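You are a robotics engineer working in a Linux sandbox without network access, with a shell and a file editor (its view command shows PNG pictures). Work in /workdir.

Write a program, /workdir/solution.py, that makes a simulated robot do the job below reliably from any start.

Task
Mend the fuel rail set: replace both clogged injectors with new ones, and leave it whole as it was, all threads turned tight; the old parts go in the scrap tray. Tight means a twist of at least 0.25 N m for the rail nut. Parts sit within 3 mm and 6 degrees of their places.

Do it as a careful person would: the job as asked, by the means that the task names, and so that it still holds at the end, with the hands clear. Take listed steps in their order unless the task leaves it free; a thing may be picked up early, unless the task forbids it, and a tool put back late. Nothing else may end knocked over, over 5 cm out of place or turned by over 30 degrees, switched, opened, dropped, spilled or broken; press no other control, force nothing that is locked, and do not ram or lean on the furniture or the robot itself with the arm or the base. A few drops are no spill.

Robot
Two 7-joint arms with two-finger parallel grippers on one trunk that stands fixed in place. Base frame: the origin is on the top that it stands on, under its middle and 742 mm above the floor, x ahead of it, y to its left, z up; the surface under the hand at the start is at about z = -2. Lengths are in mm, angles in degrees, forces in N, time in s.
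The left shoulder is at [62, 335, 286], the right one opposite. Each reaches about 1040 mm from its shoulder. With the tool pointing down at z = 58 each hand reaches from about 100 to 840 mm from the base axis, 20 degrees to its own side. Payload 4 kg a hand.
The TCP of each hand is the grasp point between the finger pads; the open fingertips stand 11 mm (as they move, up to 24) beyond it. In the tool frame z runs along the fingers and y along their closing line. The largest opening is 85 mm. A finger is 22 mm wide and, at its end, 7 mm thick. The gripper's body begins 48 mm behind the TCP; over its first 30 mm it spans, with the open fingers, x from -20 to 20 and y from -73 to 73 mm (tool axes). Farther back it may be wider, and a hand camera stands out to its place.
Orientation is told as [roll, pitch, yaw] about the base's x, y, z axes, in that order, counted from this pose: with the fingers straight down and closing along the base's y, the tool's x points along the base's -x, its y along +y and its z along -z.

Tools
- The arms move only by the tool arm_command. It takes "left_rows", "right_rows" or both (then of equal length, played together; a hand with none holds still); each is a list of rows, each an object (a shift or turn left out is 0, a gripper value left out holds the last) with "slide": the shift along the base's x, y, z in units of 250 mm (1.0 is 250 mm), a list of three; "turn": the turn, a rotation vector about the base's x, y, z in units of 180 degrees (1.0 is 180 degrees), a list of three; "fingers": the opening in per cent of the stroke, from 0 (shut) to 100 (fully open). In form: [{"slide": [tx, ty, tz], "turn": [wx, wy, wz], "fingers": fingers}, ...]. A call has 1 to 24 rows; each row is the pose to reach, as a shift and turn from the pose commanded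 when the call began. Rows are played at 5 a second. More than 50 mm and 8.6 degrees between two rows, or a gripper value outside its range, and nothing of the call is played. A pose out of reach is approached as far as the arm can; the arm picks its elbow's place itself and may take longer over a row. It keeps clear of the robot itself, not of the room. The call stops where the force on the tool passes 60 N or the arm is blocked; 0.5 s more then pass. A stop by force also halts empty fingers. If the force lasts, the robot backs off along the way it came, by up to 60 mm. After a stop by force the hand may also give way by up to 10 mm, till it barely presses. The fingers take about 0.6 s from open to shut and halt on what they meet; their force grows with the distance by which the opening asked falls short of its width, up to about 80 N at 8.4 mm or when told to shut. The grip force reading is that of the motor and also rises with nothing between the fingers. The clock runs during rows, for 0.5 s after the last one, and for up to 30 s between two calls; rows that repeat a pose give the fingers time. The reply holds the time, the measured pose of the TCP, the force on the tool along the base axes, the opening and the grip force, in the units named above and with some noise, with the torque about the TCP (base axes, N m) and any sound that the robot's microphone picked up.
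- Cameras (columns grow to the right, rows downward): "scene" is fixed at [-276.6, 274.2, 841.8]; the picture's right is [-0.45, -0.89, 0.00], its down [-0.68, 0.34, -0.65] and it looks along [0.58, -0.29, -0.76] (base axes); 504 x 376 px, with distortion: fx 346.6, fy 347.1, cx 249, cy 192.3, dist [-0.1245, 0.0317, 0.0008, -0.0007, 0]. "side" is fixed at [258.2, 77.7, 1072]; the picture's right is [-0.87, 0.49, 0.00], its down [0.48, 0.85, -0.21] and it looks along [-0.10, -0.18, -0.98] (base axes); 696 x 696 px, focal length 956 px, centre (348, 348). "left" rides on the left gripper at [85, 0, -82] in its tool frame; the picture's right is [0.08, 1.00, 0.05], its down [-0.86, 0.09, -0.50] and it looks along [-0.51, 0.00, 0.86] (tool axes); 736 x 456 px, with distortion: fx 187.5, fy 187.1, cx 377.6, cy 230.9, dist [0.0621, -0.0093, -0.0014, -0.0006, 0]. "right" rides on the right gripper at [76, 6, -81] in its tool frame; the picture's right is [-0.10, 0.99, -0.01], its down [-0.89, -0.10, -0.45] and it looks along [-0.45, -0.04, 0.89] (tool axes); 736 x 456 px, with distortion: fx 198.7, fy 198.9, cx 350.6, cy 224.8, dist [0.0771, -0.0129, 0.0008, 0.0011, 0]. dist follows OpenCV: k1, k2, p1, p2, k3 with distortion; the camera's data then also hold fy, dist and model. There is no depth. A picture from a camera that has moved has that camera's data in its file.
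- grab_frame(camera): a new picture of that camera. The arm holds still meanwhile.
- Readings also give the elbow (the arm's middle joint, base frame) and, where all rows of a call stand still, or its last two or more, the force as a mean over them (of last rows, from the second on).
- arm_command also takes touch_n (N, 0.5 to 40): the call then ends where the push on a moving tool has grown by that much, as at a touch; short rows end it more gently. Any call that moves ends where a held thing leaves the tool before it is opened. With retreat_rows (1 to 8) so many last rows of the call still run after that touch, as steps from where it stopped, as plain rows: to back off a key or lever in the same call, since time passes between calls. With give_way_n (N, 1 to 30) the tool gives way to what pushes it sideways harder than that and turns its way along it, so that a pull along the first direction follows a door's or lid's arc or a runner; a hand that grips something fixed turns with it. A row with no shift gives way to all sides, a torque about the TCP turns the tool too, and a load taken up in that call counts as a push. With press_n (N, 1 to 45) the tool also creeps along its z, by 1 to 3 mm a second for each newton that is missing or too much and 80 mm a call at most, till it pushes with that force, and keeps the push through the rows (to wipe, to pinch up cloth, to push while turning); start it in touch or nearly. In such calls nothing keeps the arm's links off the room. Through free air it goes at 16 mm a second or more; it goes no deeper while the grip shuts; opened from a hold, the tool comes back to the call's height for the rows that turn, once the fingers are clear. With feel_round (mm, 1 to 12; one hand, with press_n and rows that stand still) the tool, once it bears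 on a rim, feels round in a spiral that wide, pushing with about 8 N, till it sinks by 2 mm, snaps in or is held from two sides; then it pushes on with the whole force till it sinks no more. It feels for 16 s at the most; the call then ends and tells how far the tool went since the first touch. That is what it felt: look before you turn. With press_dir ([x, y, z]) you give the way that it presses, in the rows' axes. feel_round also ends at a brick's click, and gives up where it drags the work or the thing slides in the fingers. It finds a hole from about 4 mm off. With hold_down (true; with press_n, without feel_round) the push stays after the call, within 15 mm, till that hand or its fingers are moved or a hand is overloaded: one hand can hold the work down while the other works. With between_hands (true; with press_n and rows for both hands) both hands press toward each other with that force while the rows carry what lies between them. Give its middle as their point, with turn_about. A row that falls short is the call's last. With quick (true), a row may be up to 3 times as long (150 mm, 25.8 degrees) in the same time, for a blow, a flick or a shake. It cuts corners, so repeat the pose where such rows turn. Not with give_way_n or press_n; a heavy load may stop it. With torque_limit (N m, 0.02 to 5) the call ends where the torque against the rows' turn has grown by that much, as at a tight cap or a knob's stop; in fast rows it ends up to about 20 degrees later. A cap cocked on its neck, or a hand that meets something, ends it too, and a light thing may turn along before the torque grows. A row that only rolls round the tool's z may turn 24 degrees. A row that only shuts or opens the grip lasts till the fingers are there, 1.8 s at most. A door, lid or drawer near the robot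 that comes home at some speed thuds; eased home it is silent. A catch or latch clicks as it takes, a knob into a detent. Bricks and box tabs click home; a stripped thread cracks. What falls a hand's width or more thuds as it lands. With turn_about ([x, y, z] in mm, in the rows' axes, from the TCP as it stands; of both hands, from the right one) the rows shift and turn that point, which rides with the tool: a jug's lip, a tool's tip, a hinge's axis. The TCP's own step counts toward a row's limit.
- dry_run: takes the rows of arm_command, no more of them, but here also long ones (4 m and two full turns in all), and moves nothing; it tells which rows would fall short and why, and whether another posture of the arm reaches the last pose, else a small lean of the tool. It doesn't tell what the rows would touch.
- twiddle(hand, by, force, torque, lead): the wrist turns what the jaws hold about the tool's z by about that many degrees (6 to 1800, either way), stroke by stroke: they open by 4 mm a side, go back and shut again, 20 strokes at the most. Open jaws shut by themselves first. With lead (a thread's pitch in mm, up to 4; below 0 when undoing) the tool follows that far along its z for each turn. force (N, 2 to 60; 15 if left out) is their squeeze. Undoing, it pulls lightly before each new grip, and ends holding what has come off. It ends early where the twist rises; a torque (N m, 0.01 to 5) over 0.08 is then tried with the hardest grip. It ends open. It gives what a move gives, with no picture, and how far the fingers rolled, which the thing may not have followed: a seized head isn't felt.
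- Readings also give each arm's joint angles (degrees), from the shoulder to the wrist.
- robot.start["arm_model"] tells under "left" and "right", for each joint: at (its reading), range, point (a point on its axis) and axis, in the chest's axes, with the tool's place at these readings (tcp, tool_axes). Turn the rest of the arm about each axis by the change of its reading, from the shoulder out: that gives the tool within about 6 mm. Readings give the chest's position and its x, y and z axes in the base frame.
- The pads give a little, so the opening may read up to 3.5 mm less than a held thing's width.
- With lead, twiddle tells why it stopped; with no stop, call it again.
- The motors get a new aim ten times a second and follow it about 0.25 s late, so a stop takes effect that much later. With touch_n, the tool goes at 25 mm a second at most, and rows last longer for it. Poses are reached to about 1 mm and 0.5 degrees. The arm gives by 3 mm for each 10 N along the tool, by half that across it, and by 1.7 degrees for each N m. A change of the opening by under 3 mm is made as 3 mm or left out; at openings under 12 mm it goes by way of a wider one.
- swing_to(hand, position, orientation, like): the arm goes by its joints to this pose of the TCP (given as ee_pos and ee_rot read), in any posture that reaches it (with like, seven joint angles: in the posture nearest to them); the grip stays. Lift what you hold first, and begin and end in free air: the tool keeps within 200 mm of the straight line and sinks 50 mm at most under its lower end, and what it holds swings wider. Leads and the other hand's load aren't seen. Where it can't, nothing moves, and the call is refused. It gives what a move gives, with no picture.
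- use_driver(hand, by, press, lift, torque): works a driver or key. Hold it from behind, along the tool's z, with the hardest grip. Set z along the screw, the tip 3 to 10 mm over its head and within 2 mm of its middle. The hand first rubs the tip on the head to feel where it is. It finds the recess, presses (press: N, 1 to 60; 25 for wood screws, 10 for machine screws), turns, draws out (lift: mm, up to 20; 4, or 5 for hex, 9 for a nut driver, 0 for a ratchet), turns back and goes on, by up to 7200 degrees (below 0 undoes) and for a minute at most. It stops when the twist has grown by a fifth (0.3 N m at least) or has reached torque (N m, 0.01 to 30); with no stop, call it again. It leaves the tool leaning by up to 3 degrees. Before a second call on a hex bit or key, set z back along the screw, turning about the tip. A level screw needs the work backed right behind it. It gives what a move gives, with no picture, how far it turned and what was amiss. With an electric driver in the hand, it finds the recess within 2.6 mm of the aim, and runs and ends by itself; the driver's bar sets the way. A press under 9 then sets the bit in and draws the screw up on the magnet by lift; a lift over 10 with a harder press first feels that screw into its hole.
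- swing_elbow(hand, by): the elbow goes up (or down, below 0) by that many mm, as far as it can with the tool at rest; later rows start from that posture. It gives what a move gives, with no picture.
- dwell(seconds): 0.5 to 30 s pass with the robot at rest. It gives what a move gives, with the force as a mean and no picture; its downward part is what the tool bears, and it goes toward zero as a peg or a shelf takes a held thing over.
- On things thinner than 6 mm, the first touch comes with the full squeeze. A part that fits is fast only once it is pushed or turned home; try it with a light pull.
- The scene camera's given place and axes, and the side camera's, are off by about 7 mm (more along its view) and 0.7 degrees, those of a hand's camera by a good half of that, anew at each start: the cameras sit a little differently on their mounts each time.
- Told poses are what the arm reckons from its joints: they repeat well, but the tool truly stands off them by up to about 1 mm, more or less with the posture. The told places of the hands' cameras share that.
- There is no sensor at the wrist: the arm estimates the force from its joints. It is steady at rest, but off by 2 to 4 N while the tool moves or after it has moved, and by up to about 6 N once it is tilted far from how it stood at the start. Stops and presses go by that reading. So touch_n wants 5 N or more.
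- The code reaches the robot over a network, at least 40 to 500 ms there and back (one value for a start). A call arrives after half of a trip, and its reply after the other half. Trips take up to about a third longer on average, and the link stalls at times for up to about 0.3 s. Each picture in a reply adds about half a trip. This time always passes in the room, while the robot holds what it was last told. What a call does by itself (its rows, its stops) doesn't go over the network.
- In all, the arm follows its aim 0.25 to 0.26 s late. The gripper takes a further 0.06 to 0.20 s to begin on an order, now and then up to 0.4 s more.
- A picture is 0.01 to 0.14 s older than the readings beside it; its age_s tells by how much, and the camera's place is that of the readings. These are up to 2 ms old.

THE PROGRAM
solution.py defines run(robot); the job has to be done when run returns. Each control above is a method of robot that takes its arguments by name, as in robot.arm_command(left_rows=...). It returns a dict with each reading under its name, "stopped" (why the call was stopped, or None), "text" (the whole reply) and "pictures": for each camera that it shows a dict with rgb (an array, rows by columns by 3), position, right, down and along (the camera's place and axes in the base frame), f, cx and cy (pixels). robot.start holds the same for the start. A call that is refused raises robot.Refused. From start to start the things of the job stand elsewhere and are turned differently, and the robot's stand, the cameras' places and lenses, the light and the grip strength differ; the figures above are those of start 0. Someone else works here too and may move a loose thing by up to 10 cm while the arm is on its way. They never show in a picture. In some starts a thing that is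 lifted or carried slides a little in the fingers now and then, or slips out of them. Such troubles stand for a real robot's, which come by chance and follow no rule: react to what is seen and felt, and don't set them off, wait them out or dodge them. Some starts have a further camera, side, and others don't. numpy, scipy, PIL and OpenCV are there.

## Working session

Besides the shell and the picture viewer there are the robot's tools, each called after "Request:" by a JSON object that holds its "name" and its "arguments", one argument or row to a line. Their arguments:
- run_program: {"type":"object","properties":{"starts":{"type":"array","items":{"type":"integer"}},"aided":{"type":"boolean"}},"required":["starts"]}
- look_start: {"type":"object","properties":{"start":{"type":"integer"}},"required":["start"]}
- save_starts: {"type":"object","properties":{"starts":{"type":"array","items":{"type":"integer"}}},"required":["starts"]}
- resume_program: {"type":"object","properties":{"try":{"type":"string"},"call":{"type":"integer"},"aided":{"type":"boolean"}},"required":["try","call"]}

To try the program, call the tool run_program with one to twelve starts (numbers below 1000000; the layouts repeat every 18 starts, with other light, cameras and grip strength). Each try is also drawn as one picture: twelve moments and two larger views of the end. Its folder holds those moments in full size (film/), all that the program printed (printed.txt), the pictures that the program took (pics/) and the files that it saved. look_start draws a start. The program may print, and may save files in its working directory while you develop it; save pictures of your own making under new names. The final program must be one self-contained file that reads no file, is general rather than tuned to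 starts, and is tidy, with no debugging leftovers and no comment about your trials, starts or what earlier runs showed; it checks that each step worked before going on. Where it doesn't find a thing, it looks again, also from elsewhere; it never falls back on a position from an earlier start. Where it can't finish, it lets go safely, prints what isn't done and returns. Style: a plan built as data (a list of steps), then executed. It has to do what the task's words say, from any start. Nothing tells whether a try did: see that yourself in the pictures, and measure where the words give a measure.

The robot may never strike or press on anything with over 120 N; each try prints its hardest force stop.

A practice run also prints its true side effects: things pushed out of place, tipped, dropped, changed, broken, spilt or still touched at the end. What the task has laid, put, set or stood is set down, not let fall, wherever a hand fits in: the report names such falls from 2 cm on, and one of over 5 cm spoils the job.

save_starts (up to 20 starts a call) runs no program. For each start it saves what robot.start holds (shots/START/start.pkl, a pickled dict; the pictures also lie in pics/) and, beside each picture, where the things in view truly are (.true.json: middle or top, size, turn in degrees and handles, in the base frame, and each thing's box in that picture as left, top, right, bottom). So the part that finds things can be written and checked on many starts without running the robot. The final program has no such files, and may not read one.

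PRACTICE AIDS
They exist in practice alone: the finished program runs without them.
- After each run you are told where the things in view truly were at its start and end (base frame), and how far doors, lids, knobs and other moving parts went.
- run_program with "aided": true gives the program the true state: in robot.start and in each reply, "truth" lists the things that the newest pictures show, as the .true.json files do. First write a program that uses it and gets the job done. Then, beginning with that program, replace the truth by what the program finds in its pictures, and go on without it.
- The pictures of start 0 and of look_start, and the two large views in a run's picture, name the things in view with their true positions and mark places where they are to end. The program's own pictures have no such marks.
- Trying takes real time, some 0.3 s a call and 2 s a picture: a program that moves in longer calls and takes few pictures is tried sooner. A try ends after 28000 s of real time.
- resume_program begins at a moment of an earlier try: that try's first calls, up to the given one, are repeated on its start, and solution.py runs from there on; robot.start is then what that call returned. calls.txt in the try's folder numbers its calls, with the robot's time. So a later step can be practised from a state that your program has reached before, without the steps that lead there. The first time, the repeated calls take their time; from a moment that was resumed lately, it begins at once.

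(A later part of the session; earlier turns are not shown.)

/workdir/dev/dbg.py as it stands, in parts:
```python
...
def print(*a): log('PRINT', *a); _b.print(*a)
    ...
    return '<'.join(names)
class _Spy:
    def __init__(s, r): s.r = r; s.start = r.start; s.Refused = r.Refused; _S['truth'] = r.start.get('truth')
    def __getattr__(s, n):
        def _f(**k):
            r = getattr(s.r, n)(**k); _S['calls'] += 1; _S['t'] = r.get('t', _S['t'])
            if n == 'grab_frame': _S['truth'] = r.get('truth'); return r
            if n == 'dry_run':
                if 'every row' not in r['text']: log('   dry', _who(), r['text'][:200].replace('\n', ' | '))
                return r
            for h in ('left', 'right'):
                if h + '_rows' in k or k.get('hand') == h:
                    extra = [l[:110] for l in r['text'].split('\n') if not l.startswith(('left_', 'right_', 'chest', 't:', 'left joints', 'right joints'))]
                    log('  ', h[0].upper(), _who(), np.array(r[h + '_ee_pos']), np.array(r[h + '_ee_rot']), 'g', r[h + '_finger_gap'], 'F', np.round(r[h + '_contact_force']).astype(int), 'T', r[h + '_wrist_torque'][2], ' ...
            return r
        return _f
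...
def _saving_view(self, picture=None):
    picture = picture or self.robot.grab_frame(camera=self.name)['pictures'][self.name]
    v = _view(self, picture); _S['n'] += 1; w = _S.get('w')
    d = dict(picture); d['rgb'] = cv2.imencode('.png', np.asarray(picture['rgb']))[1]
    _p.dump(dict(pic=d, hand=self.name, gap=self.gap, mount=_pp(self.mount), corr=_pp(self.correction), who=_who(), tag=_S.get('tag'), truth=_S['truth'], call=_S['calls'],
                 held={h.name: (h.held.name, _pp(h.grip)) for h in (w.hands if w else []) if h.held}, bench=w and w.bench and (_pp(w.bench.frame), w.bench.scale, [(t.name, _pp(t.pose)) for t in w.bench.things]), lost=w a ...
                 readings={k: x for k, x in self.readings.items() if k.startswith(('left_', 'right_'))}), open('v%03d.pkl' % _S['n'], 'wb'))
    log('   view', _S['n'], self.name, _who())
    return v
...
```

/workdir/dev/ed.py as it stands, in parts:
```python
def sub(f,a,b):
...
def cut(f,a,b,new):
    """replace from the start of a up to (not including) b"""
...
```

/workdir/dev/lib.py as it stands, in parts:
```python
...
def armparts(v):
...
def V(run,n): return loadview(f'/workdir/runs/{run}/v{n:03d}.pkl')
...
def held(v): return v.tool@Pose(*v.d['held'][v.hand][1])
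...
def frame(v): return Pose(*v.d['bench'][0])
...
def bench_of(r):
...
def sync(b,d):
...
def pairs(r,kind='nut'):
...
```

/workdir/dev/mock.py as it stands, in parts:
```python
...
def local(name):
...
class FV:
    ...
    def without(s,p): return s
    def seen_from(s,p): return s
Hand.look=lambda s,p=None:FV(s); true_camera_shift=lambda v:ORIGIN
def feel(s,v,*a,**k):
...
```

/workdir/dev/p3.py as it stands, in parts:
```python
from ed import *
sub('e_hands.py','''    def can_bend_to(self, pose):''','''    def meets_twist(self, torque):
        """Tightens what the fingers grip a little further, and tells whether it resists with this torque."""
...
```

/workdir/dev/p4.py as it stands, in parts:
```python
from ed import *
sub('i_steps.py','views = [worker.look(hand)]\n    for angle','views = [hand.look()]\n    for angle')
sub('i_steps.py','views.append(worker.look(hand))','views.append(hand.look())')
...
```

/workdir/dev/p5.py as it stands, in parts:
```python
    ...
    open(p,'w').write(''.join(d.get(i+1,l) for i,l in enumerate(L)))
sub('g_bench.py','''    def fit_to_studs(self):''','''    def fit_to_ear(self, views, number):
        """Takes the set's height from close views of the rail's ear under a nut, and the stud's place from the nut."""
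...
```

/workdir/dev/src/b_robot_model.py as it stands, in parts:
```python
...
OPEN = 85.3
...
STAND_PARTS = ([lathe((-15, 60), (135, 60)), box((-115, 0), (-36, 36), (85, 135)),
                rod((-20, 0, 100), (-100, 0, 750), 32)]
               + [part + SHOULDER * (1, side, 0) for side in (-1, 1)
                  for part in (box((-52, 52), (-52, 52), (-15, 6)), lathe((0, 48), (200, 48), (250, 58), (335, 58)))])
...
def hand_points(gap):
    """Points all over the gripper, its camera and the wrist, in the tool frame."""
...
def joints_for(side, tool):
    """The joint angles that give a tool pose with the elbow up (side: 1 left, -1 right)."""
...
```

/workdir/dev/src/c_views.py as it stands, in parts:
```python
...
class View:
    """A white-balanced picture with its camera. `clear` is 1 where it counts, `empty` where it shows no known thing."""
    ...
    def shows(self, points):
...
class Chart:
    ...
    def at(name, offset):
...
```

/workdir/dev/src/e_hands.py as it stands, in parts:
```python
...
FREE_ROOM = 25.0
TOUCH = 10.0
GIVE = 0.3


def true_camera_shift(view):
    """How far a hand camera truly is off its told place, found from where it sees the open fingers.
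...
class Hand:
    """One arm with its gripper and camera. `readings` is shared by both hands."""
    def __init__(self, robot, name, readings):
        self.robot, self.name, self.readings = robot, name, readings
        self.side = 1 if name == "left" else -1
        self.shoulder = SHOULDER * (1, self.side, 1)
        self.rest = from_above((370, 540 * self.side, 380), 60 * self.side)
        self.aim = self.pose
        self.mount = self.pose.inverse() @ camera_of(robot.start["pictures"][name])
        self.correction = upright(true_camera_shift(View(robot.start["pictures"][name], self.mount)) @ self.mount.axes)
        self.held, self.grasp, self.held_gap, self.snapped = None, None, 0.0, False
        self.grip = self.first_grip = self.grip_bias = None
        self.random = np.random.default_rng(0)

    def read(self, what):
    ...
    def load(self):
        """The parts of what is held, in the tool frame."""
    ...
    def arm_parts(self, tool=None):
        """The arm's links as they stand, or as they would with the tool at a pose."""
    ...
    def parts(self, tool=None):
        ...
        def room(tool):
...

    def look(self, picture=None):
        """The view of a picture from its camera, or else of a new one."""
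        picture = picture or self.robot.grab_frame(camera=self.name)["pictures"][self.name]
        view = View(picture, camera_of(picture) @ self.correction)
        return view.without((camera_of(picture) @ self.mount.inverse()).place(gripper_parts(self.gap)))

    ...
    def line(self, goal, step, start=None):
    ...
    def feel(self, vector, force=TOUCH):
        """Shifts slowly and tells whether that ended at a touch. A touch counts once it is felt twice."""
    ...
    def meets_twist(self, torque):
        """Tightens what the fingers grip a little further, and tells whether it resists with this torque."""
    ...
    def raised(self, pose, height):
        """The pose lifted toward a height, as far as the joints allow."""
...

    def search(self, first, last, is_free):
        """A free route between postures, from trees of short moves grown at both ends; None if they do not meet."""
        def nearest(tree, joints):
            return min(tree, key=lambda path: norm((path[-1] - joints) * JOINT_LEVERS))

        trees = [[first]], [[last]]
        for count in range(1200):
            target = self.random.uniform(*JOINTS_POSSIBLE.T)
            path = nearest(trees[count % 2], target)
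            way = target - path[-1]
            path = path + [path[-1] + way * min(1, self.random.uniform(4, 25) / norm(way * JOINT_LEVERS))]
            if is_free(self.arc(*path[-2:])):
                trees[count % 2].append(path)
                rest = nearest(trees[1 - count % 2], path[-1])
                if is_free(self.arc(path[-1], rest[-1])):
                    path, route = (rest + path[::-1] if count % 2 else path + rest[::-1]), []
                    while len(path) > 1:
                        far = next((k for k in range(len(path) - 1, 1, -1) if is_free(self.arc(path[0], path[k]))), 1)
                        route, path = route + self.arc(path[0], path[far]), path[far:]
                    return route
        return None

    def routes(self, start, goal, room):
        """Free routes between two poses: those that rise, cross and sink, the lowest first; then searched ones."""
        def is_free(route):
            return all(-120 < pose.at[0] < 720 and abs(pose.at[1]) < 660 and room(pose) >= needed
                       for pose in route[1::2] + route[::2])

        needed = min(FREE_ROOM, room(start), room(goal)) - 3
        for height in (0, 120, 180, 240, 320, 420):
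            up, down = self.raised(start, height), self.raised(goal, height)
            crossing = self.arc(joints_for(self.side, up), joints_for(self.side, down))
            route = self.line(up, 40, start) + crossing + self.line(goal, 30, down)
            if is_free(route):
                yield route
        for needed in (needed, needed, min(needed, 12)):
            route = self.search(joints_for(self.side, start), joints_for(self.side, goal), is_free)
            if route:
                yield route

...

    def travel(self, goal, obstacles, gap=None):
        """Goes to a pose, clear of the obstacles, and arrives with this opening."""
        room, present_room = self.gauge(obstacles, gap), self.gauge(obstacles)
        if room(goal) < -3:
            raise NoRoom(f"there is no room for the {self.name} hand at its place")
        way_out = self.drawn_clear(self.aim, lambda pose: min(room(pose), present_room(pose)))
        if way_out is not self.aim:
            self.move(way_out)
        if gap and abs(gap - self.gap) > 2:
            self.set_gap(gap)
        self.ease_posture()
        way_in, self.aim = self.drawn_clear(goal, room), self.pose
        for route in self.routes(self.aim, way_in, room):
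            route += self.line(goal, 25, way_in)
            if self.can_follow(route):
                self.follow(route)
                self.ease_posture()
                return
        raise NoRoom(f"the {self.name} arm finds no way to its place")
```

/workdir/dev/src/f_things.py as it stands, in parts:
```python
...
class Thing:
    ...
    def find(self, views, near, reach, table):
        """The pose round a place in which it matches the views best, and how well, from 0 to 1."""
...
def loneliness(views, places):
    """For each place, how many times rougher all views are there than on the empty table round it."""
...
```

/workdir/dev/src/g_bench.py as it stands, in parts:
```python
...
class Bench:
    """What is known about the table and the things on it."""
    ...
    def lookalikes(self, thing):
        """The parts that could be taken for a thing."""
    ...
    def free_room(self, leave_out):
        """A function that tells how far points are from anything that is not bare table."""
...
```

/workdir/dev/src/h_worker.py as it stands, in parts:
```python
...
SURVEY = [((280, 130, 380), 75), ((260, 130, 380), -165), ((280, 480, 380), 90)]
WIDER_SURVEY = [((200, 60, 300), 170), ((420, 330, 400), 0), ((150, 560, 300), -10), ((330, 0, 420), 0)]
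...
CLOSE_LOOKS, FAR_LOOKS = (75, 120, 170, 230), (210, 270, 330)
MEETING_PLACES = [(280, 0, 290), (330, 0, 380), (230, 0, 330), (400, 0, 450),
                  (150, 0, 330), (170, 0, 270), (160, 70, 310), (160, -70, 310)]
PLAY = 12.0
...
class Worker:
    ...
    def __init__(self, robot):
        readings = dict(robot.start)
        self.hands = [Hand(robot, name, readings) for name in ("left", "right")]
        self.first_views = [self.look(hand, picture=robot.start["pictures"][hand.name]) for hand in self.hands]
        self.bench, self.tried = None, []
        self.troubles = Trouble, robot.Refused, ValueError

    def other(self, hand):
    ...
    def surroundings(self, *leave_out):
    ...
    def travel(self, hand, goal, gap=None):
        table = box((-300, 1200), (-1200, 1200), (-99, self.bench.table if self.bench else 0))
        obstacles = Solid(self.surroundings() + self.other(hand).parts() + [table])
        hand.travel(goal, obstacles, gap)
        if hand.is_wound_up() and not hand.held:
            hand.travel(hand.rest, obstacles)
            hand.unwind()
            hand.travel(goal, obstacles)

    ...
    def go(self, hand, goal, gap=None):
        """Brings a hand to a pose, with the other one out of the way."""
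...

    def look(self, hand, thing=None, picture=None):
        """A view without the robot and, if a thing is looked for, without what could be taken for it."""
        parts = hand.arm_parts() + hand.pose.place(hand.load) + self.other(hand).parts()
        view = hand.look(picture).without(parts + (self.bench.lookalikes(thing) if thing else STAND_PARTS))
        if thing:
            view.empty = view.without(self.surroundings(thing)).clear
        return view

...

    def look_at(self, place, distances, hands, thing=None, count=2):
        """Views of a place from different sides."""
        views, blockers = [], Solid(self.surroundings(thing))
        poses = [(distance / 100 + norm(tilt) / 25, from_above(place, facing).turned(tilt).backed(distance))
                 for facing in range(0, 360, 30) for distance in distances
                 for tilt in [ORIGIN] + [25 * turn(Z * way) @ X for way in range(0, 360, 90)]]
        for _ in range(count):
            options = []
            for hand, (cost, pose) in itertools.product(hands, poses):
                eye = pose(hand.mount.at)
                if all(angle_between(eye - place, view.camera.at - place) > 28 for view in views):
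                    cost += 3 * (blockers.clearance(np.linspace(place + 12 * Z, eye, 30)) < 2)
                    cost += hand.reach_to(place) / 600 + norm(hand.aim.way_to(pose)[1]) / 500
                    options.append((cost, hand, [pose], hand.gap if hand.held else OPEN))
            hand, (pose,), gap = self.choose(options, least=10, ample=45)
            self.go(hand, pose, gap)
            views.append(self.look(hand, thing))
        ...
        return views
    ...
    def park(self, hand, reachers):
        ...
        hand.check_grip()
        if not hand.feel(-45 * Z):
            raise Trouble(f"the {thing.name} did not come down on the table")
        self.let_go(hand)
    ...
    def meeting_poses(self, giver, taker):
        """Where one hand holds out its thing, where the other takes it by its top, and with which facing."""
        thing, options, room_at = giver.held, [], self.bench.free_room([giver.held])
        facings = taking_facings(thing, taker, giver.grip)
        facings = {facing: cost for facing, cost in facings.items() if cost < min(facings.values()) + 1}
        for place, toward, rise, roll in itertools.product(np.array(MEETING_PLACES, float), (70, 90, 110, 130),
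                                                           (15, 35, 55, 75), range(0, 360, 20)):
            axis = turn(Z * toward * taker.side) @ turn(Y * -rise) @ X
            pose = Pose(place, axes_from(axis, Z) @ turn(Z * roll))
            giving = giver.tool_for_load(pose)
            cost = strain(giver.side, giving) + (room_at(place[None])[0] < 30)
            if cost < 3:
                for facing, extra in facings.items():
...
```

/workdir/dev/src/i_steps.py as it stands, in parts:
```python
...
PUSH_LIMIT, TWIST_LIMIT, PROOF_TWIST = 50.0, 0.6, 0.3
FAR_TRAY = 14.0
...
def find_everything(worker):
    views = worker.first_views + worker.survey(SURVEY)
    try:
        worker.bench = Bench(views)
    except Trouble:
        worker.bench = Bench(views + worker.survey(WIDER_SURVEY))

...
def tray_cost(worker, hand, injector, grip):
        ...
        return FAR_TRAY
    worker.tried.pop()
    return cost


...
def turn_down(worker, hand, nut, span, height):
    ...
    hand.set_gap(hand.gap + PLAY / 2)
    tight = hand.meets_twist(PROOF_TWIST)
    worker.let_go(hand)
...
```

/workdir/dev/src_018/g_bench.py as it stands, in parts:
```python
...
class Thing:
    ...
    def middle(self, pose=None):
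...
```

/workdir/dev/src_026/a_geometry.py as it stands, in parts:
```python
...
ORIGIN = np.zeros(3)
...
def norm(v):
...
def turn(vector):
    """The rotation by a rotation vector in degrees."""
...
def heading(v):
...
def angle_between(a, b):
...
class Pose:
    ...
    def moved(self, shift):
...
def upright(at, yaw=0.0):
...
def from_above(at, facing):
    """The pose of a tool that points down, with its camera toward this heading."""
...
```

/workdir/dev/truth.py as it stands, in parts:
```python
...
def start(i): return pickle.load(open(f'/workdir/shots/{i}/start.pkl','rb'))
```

View /workdir/v/a.jpg

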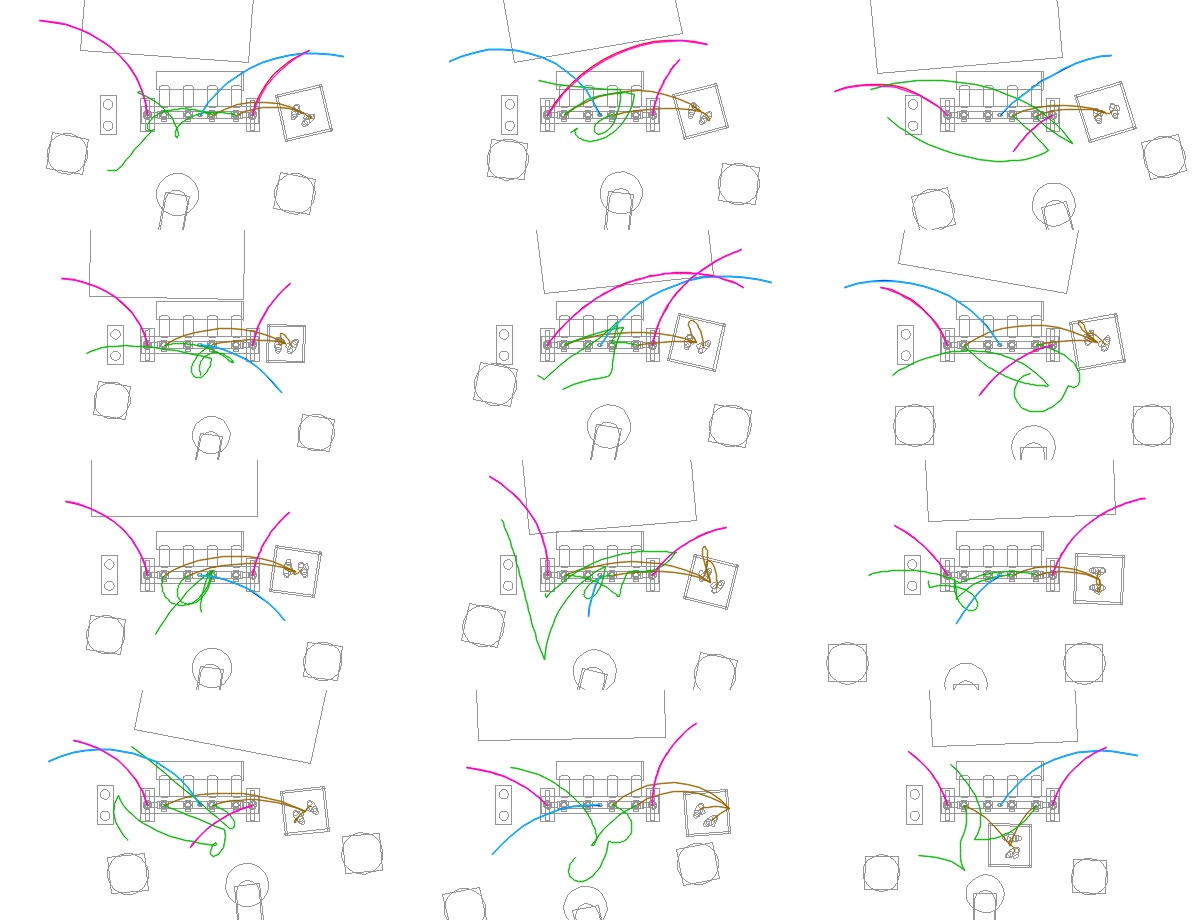

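```bash
cd /workdir/dev; cp -r src src_028; cat ed.py; sed -n 75,125p src/c_views.py; cat t21.py; cat par.sh; grep -n "def \|^class" src/a_geometry.py
```

```text
def sub(f,a,b):
    p=f if f.startswith('/') or '.py' in f and '_' not in f[:2] else 'src/'+f; s=open(p).read(); assert s.count(a)>=1,(f,a); open(p,'w').write(s.replace(a,b,1))
def cut(f,a,b,new):
    """replace from the start of a up to (not including) b"""
    p='src/'+f; s=open(p).read(); i=s.index(a); j=s.index(b,i+1) if b else len(s); open(p,'w').write(s[:i]+new+s[j:])
        view = copy.copy(self)
        view.clear = self.clear * (cv2.dilate(covered, np.ones((3, 3), np.uint8)) == 0)
        return view

    def seen_from(self, frame):
        """The same view, with its camera given in another frame."""
        view = copy.copy(self)
        view.camera = frame.inverse() @ self.camera
        return view

    def tint(self, name):
        if name not in self.tints:
            self.tints[name] = cv2.GaussianBlur((self.rgb @ np.float32(TINTS[name][0]).T).min(2), (0, 0), 0.6)
        return self.tints[name]

    def mask(self, name):
        if name not in self.masks:
            self.masks[name] = self.tint(name) > 4 + TINTS[name][1] * self.tint("light")
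        return self.masks[name] & self.clear


class Chart:
    """A grid of points on a level plane, on which several views can be compared."""

    def __init__(self, xs, ys, height, step):
        self.step = step
        grids = np.meshgrid(np.arange(*xs, step), np.arange(*ys, step), [height], indexing="ij")
        self.points = np.stack(grids, -1)[:, :, 0]

    @classmethod
    def around(cls, point, reach, step):
        return cls((point[0] - reach, point[0] + reach), (point[1] - reach, point[1] + reach), point[2], step)

    def votes(self, views, mask_of):
        """For each point, the share of the views showing it whose mask holds there."""
        hits, seen = 0.0, 0.0
        for view in views:
            pixels = view.project(self.points)
            hits, seen = hits + sample(mask_of(view), pixels), seen + sample(view.clear, pixels)
        return hits / np.maximum(seen, 1)

    def patches(self, mask, least, most=np.inf):
        """The points of each connected patch with an area (mm2) between the bounds, the largest first."""
        _, labels, stats, _ = cv2.connectedComponentsWithStats(mask.astype(np.uint8))
        areas = stats[:, cv2.CC_STAT_AREA] * self.step ** 2
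        return [self.points[labels == k] for k in np.argsort(-areas) if k and least <= areas[k] <= most]


def crossing(sightings):
    """The point nearest to the rays of sightings (view, point); if they leave it open, at the first one's height."""
    weights, target = 0.002 * np.outer(Z, Z), 0.002 * sightings[0][1][2] * Z
from lib import *
import sys
for r in sys.argv[1:]:
    b=bench_of(r)
    for n,vs,place,far,e in pairs(r):
        sync(b,e); nut=b.nuts['second' in e['tag']]; other=b.nuts['second' not in e['tag']]; nut.mounted=False
        vs=[v.without(b.lookalikes(nut)) for v in vs]
        for v in vs: v.empty=v.without(b.parts([nut])+STAND_PARTS).clear
        P,match=nut.find(vs,place,260 if far else 125,b.table); c=nut.middle(P)
        t=max([t for t in e['truth'] if t['name']=='rail nut'],key=lambda t:norm(other.middle()-t['centre'])); tc=np.array(t['centre'],float)
        inview=norm((tc-place)[:2])<(260 if far else 125) and all(v.shows(tc).all() for v in vs); tilt=angle_between(P.axes[:,2],Z)
        ok=norm(c-tc)<14
        tag='ok' if ok and (far and match>.3 or match>.55 and abs(tilt-t['tilt'])<20 and norm(c-tc)<4) else 'WEAK' if ok else 'MISS' if inview else 'FALSE' if match>.55 else 'lure' if match>.3 else 'none'
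        print(tag,r[-2:],n,'far' if far else '   ','m%.2f'%match,c.round(),'err',(c-tc).round(1),'t%d/%d'%(tilt,t['tilt']),'ax%d/%d'%(heading(P.axes[:,2]),t['yaw']),'lone %.1f %.1f'%tuple(loneliness(vs,np.array([c,tc]))))
#!/bin/bash
# par.sh script args... : splits args over two processes
export OMP_NUM_THREADS=1 OPENBLAS_NUM_THREADS=1; s=$1; shift; R=("$@"); n=$(( (${#R[@]}+1)/2 ))
python3 $s ${R[@]:0:$n} > /tmp/o1 2>&1 & python3 $s ${R[@]:$n} > /tmp/o2 2>&1; wait; cat /tmp/o1 /tmp/o2
25:class Trouble(Exception):
29:class NoRoom(Trouble):
33:def norm(v):
37:def unit(v):
41:def turn(vector):
46:def turn_vector(axes):
50:def heading(v):
54:def angle_between(a, b):
58:def wrap(angle):
62:def axes_from(z, x):
69:def tilted(axes, tilt):
75:class Pose:
80:    def __call__(self, points):
83:    def __matmul__(self, other):
86:    def place(self, parts, scale=1.0):
89:    def local(self, points):
92:    def inverse(self):
95:    def moved(self, shift):
98:    def turned(self, vector):
101:    def backed(self, distance):
105:    def way_to(self, other):
109:    def nudged(self, change):
114:def upright(at, yaw=0.0):
118:def from_above(at, facing):
123:def box(xs, ys, zs):
127:def lathe(*rings, sides=24):
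133:def rod(start, end, radius):
139:def wireframe(parts, spacing):
149:class Solid:
152:    def __init__(self, parts):
157:    def clearance(self, points, enough=60.0):
```

```bash
cd /workdir/dev; cat > p1.py <<'E'
from ed import *
f='e_hands.py'
sub(f,'''        self.correction = upright(true_camera_shift(View(robot.start["pictures"][name], self.mount)) @ self.mount.axes)
''','''        self.correction = upright(ORIGIN)
''')
sub(f,'''    def look(self, picture=None):
''','''    def take_picture(self):
        return self.robot.grab_frame(camera=self.name)["pictures"][self.name]

    def calibrate(self, pictures):
        """Sets the camera's place right by pictures from several poses, in whose mean only the fingers stay sharp."""
        mean = dict(pictures[0], rgb=np.mean([picture["rgb"] for picture in pictures], axis=0))
        self.correction = upright(true_camera_shift(View(mean, self.mount)) @ self.mount.axes)

    def look(self, picture=None):
''')
sub(f,'''picture or self.robot.grab_frame(camera=self.name)["pictures"][self.name]''','picture or self.take_picture()')
sub(f,'''GIVE = 0.3
''','''GIVE = 0.3
BOWS = 0, -35, 35, -70, 70, -110, 110, -160, 160
''')
sub(f,'''    def search(self, first, last, is_free):
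''','''    def bowed(self, poses, bow):
        """The way on from the first of these poses to the last, with its middle bent aside by so much."""
        aside = bow * turn(Z * heading(poses[-1].at - poses[0].at)) @ Y
        shares = 1 - np.linspace(-1, 1, len(poses)) ** 4
        poses = [pose.moved(share * aside) for pose, share in zip(poses, shares)]
        return [pose for start, goal in zip(poses, poses[1:]) for pose in self.line(goal, 45, start)]

    def search(self, first, last, is_free):
''')
cut(f,'    def routes(self','        for needed in (needed','''    def routes(self, start, goal, room, hazard):
        """Free routes between two poses: those that rise, cross and sink, the safest for a load first; then others."""
        def is_free(route):
            return all(-120 < pose.at[0] < 720 and abs(pose.at[1]) < 660 and room(pose) >= needed
                       for pose in route[1::2] + route[::2])

        def risk(route):
            return hazard(np.array([self.held.middle(pose @ self.grip) for pose in route])).sum() if self.held else 0

        needed, simple = min(FREE_ROOM, room(start), room(goal)) - 3, []
        for height in (0, 120, 180, 240, 320, 420):
            up, down = self.raised(start, height), self.raised(goal, height)
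            arc = [up] + self.arc(joints_for(self.side, up), joints_for(self.side, down))
            for bow in BOWS if self.held else BOWS[:1]:
                crossing = self.bowed(arc, bow)
                if not bow or all(map(self.can_bend_to, crossing)):
                    simple.append(self.line(up, 40, start) + crossing + self.line(goal, 30, down))
        yield from filter(is_free, sorted(simple, key=risk))
''')
sub(f,'def travel(self, goal, obstacles, gap=None):','def travel(self, goal, obstacles, gap=None, hazard=None):')
sub(f,'self.routes(self.aim, way_in, room)','self.routes(self.aim, way_in, room, hazard)')
f='g_bench.py'
s=open('src/'+f).read()
s+='''
    def hazard(self, points):
        """How hard it is to fetch what falls at these points: most among the runners and behind them."""
        x, y, height = self.frame.local(points).T
        from_runners = np.hypot((abs(x) - 130).clip(0), (20 - y).clip(0))
        cramped = np.exp(-self.free_room(self.things)(points) / 25)
        return (0.2 + 0.2 * cramped + np.exp(-from_runners / 50)) * (1 + height / 300)
'''
open('src/'+f,'w').write(s)
f='h_worker.py'
sub(f,'''        self.first_views = [self.look(hand, picture=robot.start["pictures"][hand.name]) for hand in self.hands]
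''','''        self.overviews = {hand: [(robot.start["pictures"][hand.name], self.robot_parts(hand))] for hand in self.hands}
''')
sub(f,'hand.travel(goal, obstacles, gap)','hand.travel(goal, obstacles, gap, self.bench and self.bench.hazard)')
cut(f,'    def look(self, hand','    def look_at(self','''    def robot_parts(self, hand):
        """What a hand's camera may see of the arms and their loads."""
        return hand.arm_parts() + hand.pose.place(hand.load) + self.other(hand).parts()

    def look(self, hand, thing=None):
        """A view without the robot and, if a thing is looked for, without what could be taken for it."""
        view = hand.look().without(self.robot_parts(hand) + (self.bench.lookalikes(thing) if thing else STAND_PARTS))
        if thing:
            view.empty = view.without(self.surroundings(thing)).clear
        return view

    def survey(self, spots):
        """Takes overviews from these spots, sets the cameras right, and returns the views of all overviews so far."""
        views = []
        for hand, overviews in self.overviews.items():
            for place, facing in spots:
                self.go(hand, from_above(np.multiply(place, (1, hand.side, 1)), facing * hand.side), OPEN)
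                overviews.append((hand.take_picture(), self.robot_parts(hand)))
            hand.calibrate([picture for picture, _ in overviews])
            views += [hand.look(picture).without(parts + STAND_PARTS) for picture, parts in overviews]
        return views

''')
sub(f,'''        if not hand.feel(-45 * Z):
''','''        if not hand.feel((self.bench.table - 20 - hand.aim(hand_points(round(hand.gap)))[:, 2].min()) * Z):
''')
sub(f,'''        thing, options, room_at = giver.held, [], self.bench.free_room([giver.held])
''','''        thing, options, places = giver.held, [], zip(MEETING_PLACES, self.bench.hazard(MEETING_PLACES))
''')
sub(f,'''        for place, toward, rise, roll in itertools.product(np.array(MEETING_PLACES, float), (70, 90, 110, 130),
                                                           (15, 35, 55, 75), range(0, 360, 20)):
''','''        for (place, hazard), toward, rise, roll in itertools.product(places, (70, 90, 110, 130), (15, 35, 55, 75),
                                                                     range(0, 360, 20)):
''')
sub(f,'(room_at(place[None])[0] < 30)','hazard / 2')
sub(f,'''MEETING_PLACES = [(280, 0, 290), (330, 0, 380), (230, 0, 330), (400, 0, 450),
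                  (150, 0, 330), (170, 0, 270), (160, 70, 310), (160, -70, 310)]''','''MEETING_PLACES = np.array([(280, 0, 290), (330, 0, 380), (230, 0, 330), (400, 0, 450),
                           (150, 0, 330), (170, 0, 270), (160, 70, 310), (160, -70, 310)], float)''')
sub(f,'            if cost < 3:','            if cost < 4:')
f='i_steps.py'
sub(f,'''    views = worker.first_views + worker.survey(SURVEY)
''','''    views = worker.survey(SURVEY)
''')
sub(f,'Bench(views + worker.survey(WIDER_SURVEY))','Bench(worker.survey(WIDER_SURVEY))')
sub(f,'''    worker.tried.pop()
    return cost
''','''    worker.tried.pop()
    return min(cost, FAR_TRAY)
''')
sub(f,'tight = hand.meets_twist(PROOF_TWIST)','tight = any(hand.meets_twist(PROOF_TWIST) for _ in range(3))')
sub('dbg.py',"""if n == 'grab_frame': _S['truth'] = r.get('truth'); return r""","""if n == 'grab_frame':
                _S['truth'] = r.get('truth'); r['pictures'][k['camera']]['readings'] = _rd(_S['w'].hands[0].readings); return r""")
sub('dbg.py',"""_S['truth'] = r.start.get('truth')
""","""_S['truth'] = r.start.get('truth'); [p.update(readings=_rd(r.start)) for p in r.start['pictures'].values()]
""")
sub('dbg.py',"class _Spy:","def _rd(r): return {k: x for k, x in r.items() if k.startswith(('left_', 'right_'))}\nclass _Spy:")
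sub('dbg.py',"readings={k: x for k, x in self.readings.items() if k.startswith(('left_', 'right_'))}","readings=picture['readings']")
sub('mock.py',"true_camera_shift=lambda v:ORIGIN","Hand.calibrate=lambda *a:0; Hand.take_picture=lambda s:0")
E
python3 p1.py; sed -i 's/^src=open(.mock.py.)/src=open("mock.py")/' t24.py; time ./par.sh t24.py $(seq 0 17) | grep -v mended | cut -c1-150; python3 t25.py
```

```text
0 1176 23 Tl40 S33/0s Tr40 S68/3s S45/1s r:side r25 r:side r4
1 1177 19 Tr40 Tl40 l:side r14 S21/0s r:side r4
2 1142 18 ELBOW ELBOW ELBOW Tl40 Tl40 l:side r8 l:side r20 S26/0s
3 1151 19 Tl40 Tl40 l:side r26 r:side r22 S33/0s
4 1193 19 Tl40 Tl40 r:side r22 r:side r5 S24/0s S20/0s
5 1183 19 Tl40 Tl40 S36/0s r:side r31 l:side r9
6 1178 18 Tl52 Tl40 S33/0s r:side r6 r:side r26
7 1256 22 Tl40 Tl40 S30/0s r:awkward r13 l:side r18 S29/0s S36/0s r:side r32
8 1172 19 Tr40 Tr40 r:side r3 r:side r55
9 1244 21 ELBOW ELBOW ELBOW Tr40 Tl40 S32/0s r:awkward r21 l:side r9 l:side r28 S31/0s
10 1179 19 Tr40 Tr40 l:side r14 r:side r9
11 1152 18 Tl40 Tr52 r:side r30 l:side r6
12 1175 19 Tl40 Tr40 r:side r34 S35/0s r:side r25
13 1144 16 Tl40 S39/0s Tl40 S32/0s r:side r11
14 1163 18 Tr52 Tr52 S44/0s S35/0s r:side r1 r:side r6 S23/0s S23/0s
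15 1161 18 Tr52 Tr40 r:side r31 r:side r36
16 1156 18 Tl40 Tr40 l:side r7 r:side r4 S21/0s
17 1205 19 Tl40 S35/0s Tr40 l:side r3 r:side r24 S31/0s S30/0s
takenut rows 43 wells 0.4 row 5.6 height 129
takerail rows 22 wells 0.4 row 4.2 height 184
scrapinjector rows 69 wells 0.6 row 5.2 height 126
fitinjector rows 108 wells 0.8 row 12.2 height 220
putrail rows 21 wells 0.4 row 6.2 height 189
screwnut rows 46 wells 0.2 row 8.9 height 136
shown 12
real	2m55.797s
user	5m39.377s
sys	0m0.440s
```

View /workdir/v/a.jpg

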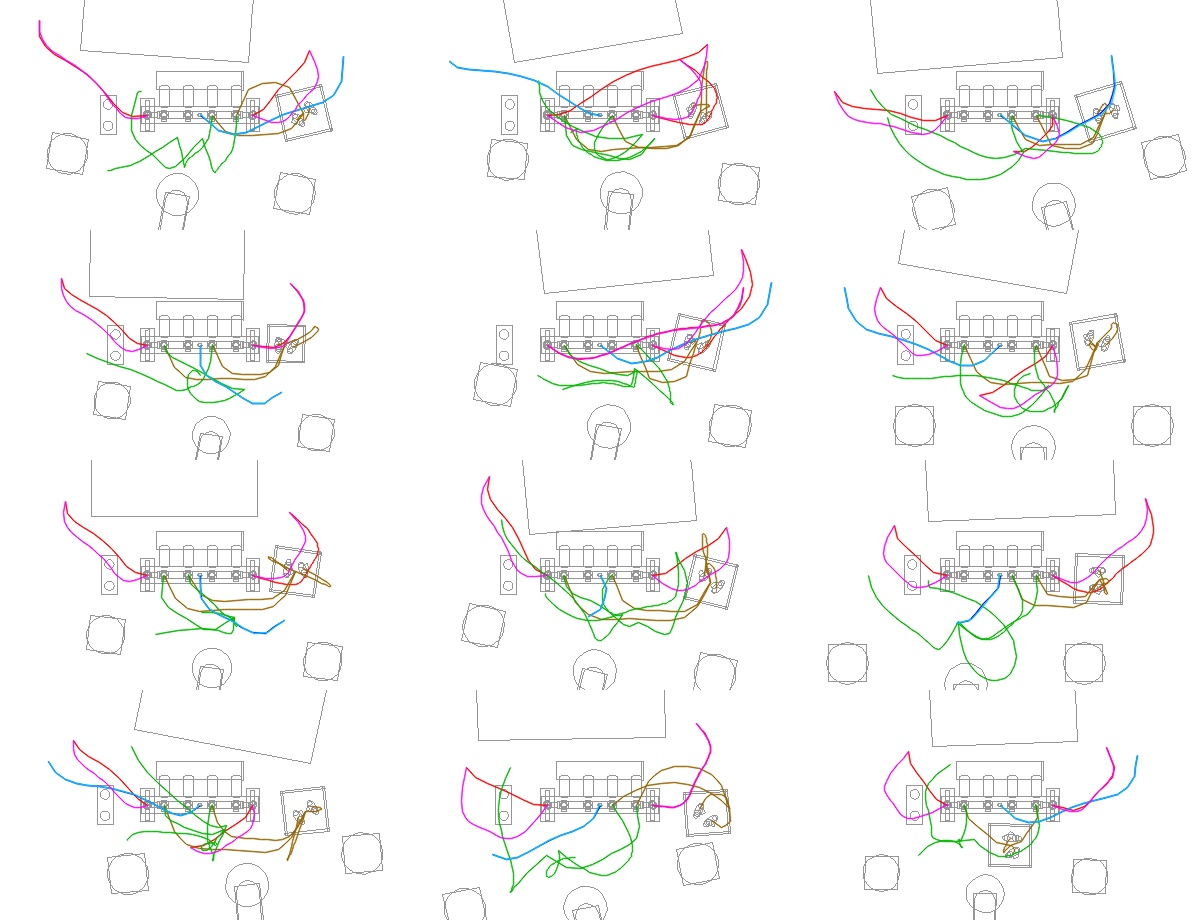

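```bash
cd /workdir/dev; sed -i 's/(0.2 + 0.2 \* cramped/(0.2 + 0.4 * cramped/' src/g_bench.py
cat > t34.py <<'E'
# cache nut search pairs with truth
from lib import *
import sys,os
out=[]
for r in sys.argv[1:]:
    b=bench_of(r)
    if r=='028_start99':
        _m=meta
        def m2(r):
            M=_m(r)
            for n,d in M: d['truth']=[dict(name='rail nut',centre=[308,254,4],tilt=90,yaw=0)] if d['call']>514 else None
            return M
        import lib; lib.meta=m2
    for n,vs,place,far,e in pairs(r):
        sync(b,e); nut=b.nuts['second' in e['tag']]; other=b.nuts['second' not in e['tag']]
        T=[t for t in e['truth'] if t['name']=='rail nut']
        if not T or not nut.lost: continue
        t=max(T,key=lambda t:norm(other.middle()-t['centre'])); tc=np.array(t['centre'],float)
        if norm(tc-other.middle())<15: tc=np.array([0,0,-900.])
        inview=norm((tc-place)[:2])<(260 if far else 125) and all(v.shows(tc).all() for v in vs)
        out.append((r,n,place,far,tc,t['tilt'],inview))
pickle.dump(out,open('/tmp/nutpairs.pkl','wb'))
import collections
C=collections.Counter((r,tuple(tc.round(-1)),round(tilt),iv) for r,n,p,f,tc,tilt,iv in out)
for k,c in C.items(): print(k[0],np.array(k[1]),k[2],k[3],c)
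E
python3 t34.py $(cd ../runs; ls -d 023_start44 024_start* 025_start*) 028_start99
```

```text
023_start44 [190.  30.   0.] 180 True 3
023_start44 [190.  30.   0.] 180 False 5
024_start54 [440. 490.  10.] 90 True 9
024_start54 [440. 490.  10.] 90 False 46
024_start56 [410. 270.   0.] 0 True 2
024_start56 [360. 280.   0.] 0 True 2
024_start57 [ 480. -120.    0.] 0 True 2
024_start57 [ 500. -150.    0.] 0 True 2
024_start58 [300. -60.  10.] 180 False 1
024_start58 [300. -60.  10.] 180 True 1
024_start59 [460. 380.   0.] 0 True 2
024_start59 [110. 250.   0.] 180 True 2
024_start60 [420. -80.   0.] 0 True 2
024_start60 [430. 420.   0.] 0 True 2
024_start61 [290. 220.   0.] 180 True 2
024_start62 [ 310. -240.  130.] 0 True 2
024_start62 [420. 330.   0.] 180 True 2
024_start63 [200. 190.   0.] 180 True 2
025_start54 [330. 160.   0.] 0 True 2
025_start54 [ 300. -170.   10.] 0 True 2
025_start57 [ 460. -150.    0.] 180 True 2
025_start57 [250. 250. 150.] 0 True 6
025_start57 [-910. 1270. -730.] 90 False 101
025_start59 [170.  50.   0.] 180 True 2
025_start59 [450. 190.   0.] 0 True 2
025_start60 [340. -60.   0.] 35 True 40
025_start60 [340. -60.   0.] 35 False 59
025_start61 [340. 220.   0.] 0 True 2
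025_start63 [130. 300.   0.] 90 True 22
025_start63 [130. 300.   0.] 90 False 74
025_start64 [370. 100.  10.] 0 True 2
025_start64 [ 320. -270.   10.] 0 True 2
025_start64 [450. 270.  10.] 0 True 2
025_start64 [ 330. -300.   10.] 90 True 9
025_start65 [ 1360. -2710.  -740.] 90 False 88
025_start66 [310. 360.   0.] 180 False 1
025_start66 [310. 360.   0.] 180 True 2
025_start66 [360. 220.   0.] 0 True 2
025_start66 [ 430. -190.    0.] 0 True 2
028_start99 [310. 250.   0.] 90 True 33
028_start99 [310. 250.   0.] 90 False 72
```

```bash
cd /workdir/dev; cat > t35.py <<'E'
from lib import *
import lib,sys,collections,os
if os.environ.get('X'): exec(open(os.environ['X']).read(),lib.__dict__)
A=pickle.load(open('/tmp/nutpairs.pkl','rb')); seen=collections.Counter(); B=[]
for a in A:
    k=(a[0],tuple(a[4].round(-1)),a[6]); seen[k]+=1
    if seen[k]<=(14 if a[6] else 8): B.append(a)
part=int(sys.argv[1])
for r,n,place,far,tc,ttilt,inview in B[part::2]:
    b=bench_of(r); vs=[V(r,n),V(r,n+1)]; e=vs[1].d; vs=[v.without(armparts(v)) for v in vs]
    sync(b,e); nut=b.nuts['second' in e['tag']]; nut.mounted=False
    vs=[v.without(b.lookalikes(nut)) for v in vs]
    for v in vs: v.empty=v.without(b.parts([nut])+STAND_PARTS).clear
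    P,match=nut.find(vs,place,260 if far else 125,b.table); c=nut.middle(P); tilt=angle_between(P.axes[:,2],Z); ok=norm(c-tc)<14
    tag='ok' if ok and (far and match>.3 or match>.55 and abs(tilt-ttilt)<20 and norm(c-tc)<4) else 'WEAK' if ok else 'FALSE' if match>.55 and not far else 'MISS' if inview else 'lure' if match>.3 else 'none'
    print(tag,r[1:3]+'_'+r[-2:],n,'far' if far else '   ','m%.2f'%match,c.round(),'err',(c-tc).round(1),'t%d/%d'%(tilt,ttilt),'lone %.1f %.1f'%tuple(lib.loneliness(vs,np.array([c,tc]))))
E
time ./par.sh t35.py 0 1 | sort -k2,2 -k3,3n > /tmp/base35; cut -d' ' -f1 /tmp/base35 | sort | uniq -c; grep -v "^ok\|^none" /tmp/base35 | sed 's/  */ /g' | cut -c1-110
```

```text
     37 MISS
     12 WEAK
     22 lure
     31 none
     71 ok
WEAK 23_44 67 far m0.23 [187. 26. -3.] err [-4.1 -0. -4.4] t180/180 lone 0.0 0.0
lure 24_54 90 far m0.55 [ 78. 589. 8.] err [-362.3 101.2 -2. ] t90/90 lone 10.5 0.0
lure 24_54 96 m0.55 [611. 441. 8.] err [171.3 -47.2 -2. ] t90/90 lone 5.0 0.0
lure 24_54 100 far m0.32 [221. -77. 75.] err [-218.5 -564.7 65.2] t180/90 lone 0.0 0.0
lure 25_57 133 far m0.39 [ 381. -291. 4.] err [ 1288.9 -1564.2 736.3] t90/90 lone 2.4 0.0
lure 25_57 135 m0.38 [ 299. -288. 4.] err [ 1207.3 -1560.5 736.3] t90/90 lone 2.3 0.0
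lure 25_57 141 far m0.43 [286. -60. 31.] err [ 1193.9 -1332.9 763.5] t180/90 lone 0.0 0.0
lure 25_57 145 far m0.35 [508. 192. 138.] err [ 1415.7 -1081. 869.6] t180/90 lone 0.0 0.0
WEAK 25_60 18 far m0.26 [346. -54. 8.] err [0.8 4.5 5.1] t180/35 lone 0.1 0.3
MISS 25_60 20 far m0.13 [ 583. -282. 2.] err [ 238.3 -223.8 -0.7] t90/35 lone 0.8 0.3
MISS 25_60 22 far m0.30 [276. -63. 26.] err [-69.3 -4.9 22.6] t180/35 lone 0.0 0.0
WEAK 25_60 24 m0.33 [346. -53. 7.] err [0.9 4.9 4.3] t180/35 lone 0.0 0.0
WEAK 25_60 26 m0.29 [346. -53. 6.] err [1.5 5.1 2.7] t0/35 lone 0.0 0.1
lure 25_60 30 far m0.30 [169. 46. 3.] err [-175.8 103.6 0.3] t0/35 lone 0.0 0.0
lure 25_60 32 m0.34 [176. 44. -4.] err [-169.3 102.4 -6.8] t180/35 lone 0.0 0.0
lure 25_60 34 m0.35 [266. 10. 27.] err [-78.5 68. 23.8] t180/35 lone 0.0 0.0
MISS 25_60 44 far m0.38 [327. -61. 23.] err [-18.2 -2.7 19.9] t180/35 lone 0.0 0.3
WEAK 25_60 46 m0.23 [346. -54. 8.] err [1.1 4.4 4.6] t0/35 lone 0.0 0.2
MISS 25_60 48 far m0.16 [ 379. -141. 2.] err [ 34. -83. -0.7] t90/35 lone 1.0 0.5
MISS 25_60 50 far m0.42 [277. -64. 26.] err [-68.4 -5.8 23.2] t180/35 lone 0.0 0.0
MISS 25_60 52 m0.34 [276. -64. 28.] err [-68.8 -5.5 24.9] t180/35 lone 0.0 0.0
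MISS 25_60 54 m0.47 [277. -64. 27.] err [-67.6 -5.8 23.6] t180/35 lone 0.0 0.0
MISS 25_60 76 far m0.44 [277. -63. 27.] err [-68.4 -5.2 24.4] t0/35 lone 0.0 0.4
MISS 25_60 78 m0.44 [277. -62. 29.] err [-68.1 -4.3 25.6] t0/35 lone 0.0 0.0
MISS 25_60 80 m0.49 [277. -63. 26.] err [-67.9 -4.9 22.9] t180/35 lone 0.0 0.0
MISS 25_63 13 far m0.22 [235. 112. 111.] err [ 107.7 -188.1 107. ] t180/90 lone 0.0 0.0
MISS 25_63 15 far m0.29 [234. 112. 148.] err [ 107.4 -188.1 144.4] t0/90 lone 0.0 0.1
MISS 25_63 17 far m0.35 [247. 260. 107.] err [120.1 -40.3 103.4] t0/90 lone 0.0 0.0
lure 25_63 19 m0.33 [138. 307. -2.] err [10.8 7.1 -5.5] t180/90 lone 0.0 0.0
MISS 25_63 21 m0.22 [139. 308. -1.] err [12.1 7.8 -5.5] t180/90 lone 0.0 0.0
lure 25_63 25 far m0.54 [689. 346. 3.] err [562. 45.6 -0.8] t90/90 lone 3.2 0.0
lure 25_63 27 m0.55 [723. 517. 3.] err [595.9 217.4 -0.8] t90/90 lone 4.4 0.0
lure 25_63 29 m0.55 [722. 553. 3.] err [595. 252.8 -0.8] t90/90 lone 4.3 0.0
lure 25_63 33 far m0.34 [ 428. -107. 112.] err [ 301.4 -407.3 107.5] t180/90 lone 0.0 0.0
MISS 25_63 45 far m0.27 [280. 234. 27.] err [152.6 -66.2 23. ] t0/90 lone 0.0 0.0
MISS 25_63 47 far m0.18 [-86. 368. 3.] err [-213. 68.2 -0.8] t90/90 lone 1.1 0.0
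MISS 25_63 49 far m0.19 [189. 330. 3.] err [62.1 30. -0.8] t90/90 lone 1.2 0.0
MISS 25_63 75 far m0.24 [212. 244. -2.] err [ 84.8 -56.2 -5.9] t0/90 lone 0.0 0.0
MISS 25_63 77 far m0.29 [234. 112. 112.] err [ 107.4 -188. 107.7] t180/90 lone 0.0 0.1
MISS 25_63 79 far m0.24 [-71. 635. 3.] err [-198. 335. -0.8] t90/90 lone 1.4 0.0
MISS 25_63 93 far m0.24 [140. 306. 2.] err [12.9 6.1 -1.9] t180/90 lone 0.0 0.0
MISS 25_63 95 far m0.18 [125. 79. 3.] err [ -2. -221.1 -0.8] t90/90 lone 1.1 0.1
MISS 25_63 97 far m0.29 [249. 249. 97.] err [121.8 -50.7 93. ] t0/90 lone 0.0 0.2
MISS 25_63 119 far m0.32 [227. 62. -4.] err [ 100.2 -237.9 -8. ] t0/90 lone 0.0 0.0
WEAK 25_64 123 m0.55 [ 323. -300. 10.] err [-6.5 1.1 -1.2] t90/90 lone 6.7 5.9
WEAK 25_64 125 m0.55 [ 327. -300. 10.] err [-3.1 1.2 -1.2] t90/90 lone 6.7 6.0
WEAK 25_64 129 m0.55 [ 321. -302. 10.] err [-8.9 -1.4 -1.2] t90/90 lone 5.0 5.4
WEAK 25_64 131 m0.55 [ 327. -303. 10.] err [-3.2 -1.6 -1.2] t90/90 lone 5.7 6.1
WEAK 25_64 135 m0.55 [ 322. -302. 10.] err [-7.9 -0.9 -1.2] t90/90 lone 5.8 5.0
WEAK 25_64 137 m0.59 [ 327. -303. 14.] err [-2.9 -1.5 2.5] t90/90 lone 5.6 7.0
lure 25_65 22 far m0.49 [ 270. -182. 23.] err [-1087.5 2527.9 757.9] t0/90 lone 0.0 0.0
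lure 25_66 13 far m0.55 [789. 590. 4.] err [474.8 233.9 2.1] t90/180 lone 7.9 0.0
MISS 28_99 70 far m0.41 [443. 135. 25.] err [ 135.4 -118.8 20.5] t180/90 lone 0.0 0.3
lure 28_99 72 m0.43 [446. 130. 24.] err [ 137.7 -123.9 19.7] t0/90 lone 0.0 0.2
MISS 28_99 76 far m0.16 [539. 109. 125.] err [ 231. -145.4 121.1] t180/90 lone 0.0 0.0
lure 28_99 78 far m0.55 [690. 320. 3.] err [382.5 65.9 -0.7] t90/90 lone 4.3 0.0
lure 28_99 80 m0.55 [708. 368. 3.] err [399.6 114.1 -0.7] t90/90 lone 4.1 0.0
lure 28_99 82 m0.55 [708. 362. 3.] err [399.7 108. -0.7] t90/90 lone 4.6 0.0
MISS 28_99 86 far m0.23 [374. 325. 95.] err [65.8 71.1 91. ] t0/90 lone 0.0 0.3
lure 28_99 88 far m0.35 [ 435. -153. 135.] err [ 126.8 -407.1 130.6] t0/90 lone 0.0 0.0
MISS 28_99 104 far m0.26 [467. 198. 33.] err [159.2 -56.2 29. ] t180/90 lone 0.0 0.5
MISS 28_99 106 far m0.40 [600. 123. 89.] err [ 291.6 -131.3 84.7] t0/90 lone 0.0 0.1
MISS 28_99 110 far m0.17 [311. 317. 145.] err [ 2.8 63.1 140.9] t0/90 lone 0.0 0.4
MISS 28_99 112 far m0.26 [234. 112. 149.] err [ -74.5 -141.9 144.7] t180/90 lone 0.0 0.0
WEAK 28_99 116 m0.16 [306. 260. 3.] err [-1.9 5.7 -0.7] t90/90 lone 1.0 0.4
MISS 28_99 134 far m0.31 [468. 198. 33.] err [159.6 -56. 29. ] t180/90 lone 0.0 0.3
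MISS 28_99 136 far m0.21 [587. 26. 12.] err [ 279.3 -228.4 8.2] t0/90 lone 0.0 0.3
MISS 28_99 138 far m0.24 [555. 49. 9.] err [ 246.8 -205.4 4.8] t180/90 lone 0.0 0.0
MISS 28_99 150 far m0.19 [356. 344. 138.] err [ 48.3 90.2 134.1] t0/90 lone 0.0 0.3
MISS 28_99 166 far m0.30 [416. 116. 115.] err [ 108.4 -137.7 111. ] t0/90 lone 0.0 0.6
MISS 28_99 170 far m0.29 [549. -42. 68.] err [ 241.4 -295.7 63.7] t0/90 lone 0.0 0.3
real	1m29.357s
user	2m38.416s
sys	0m9.774s
```

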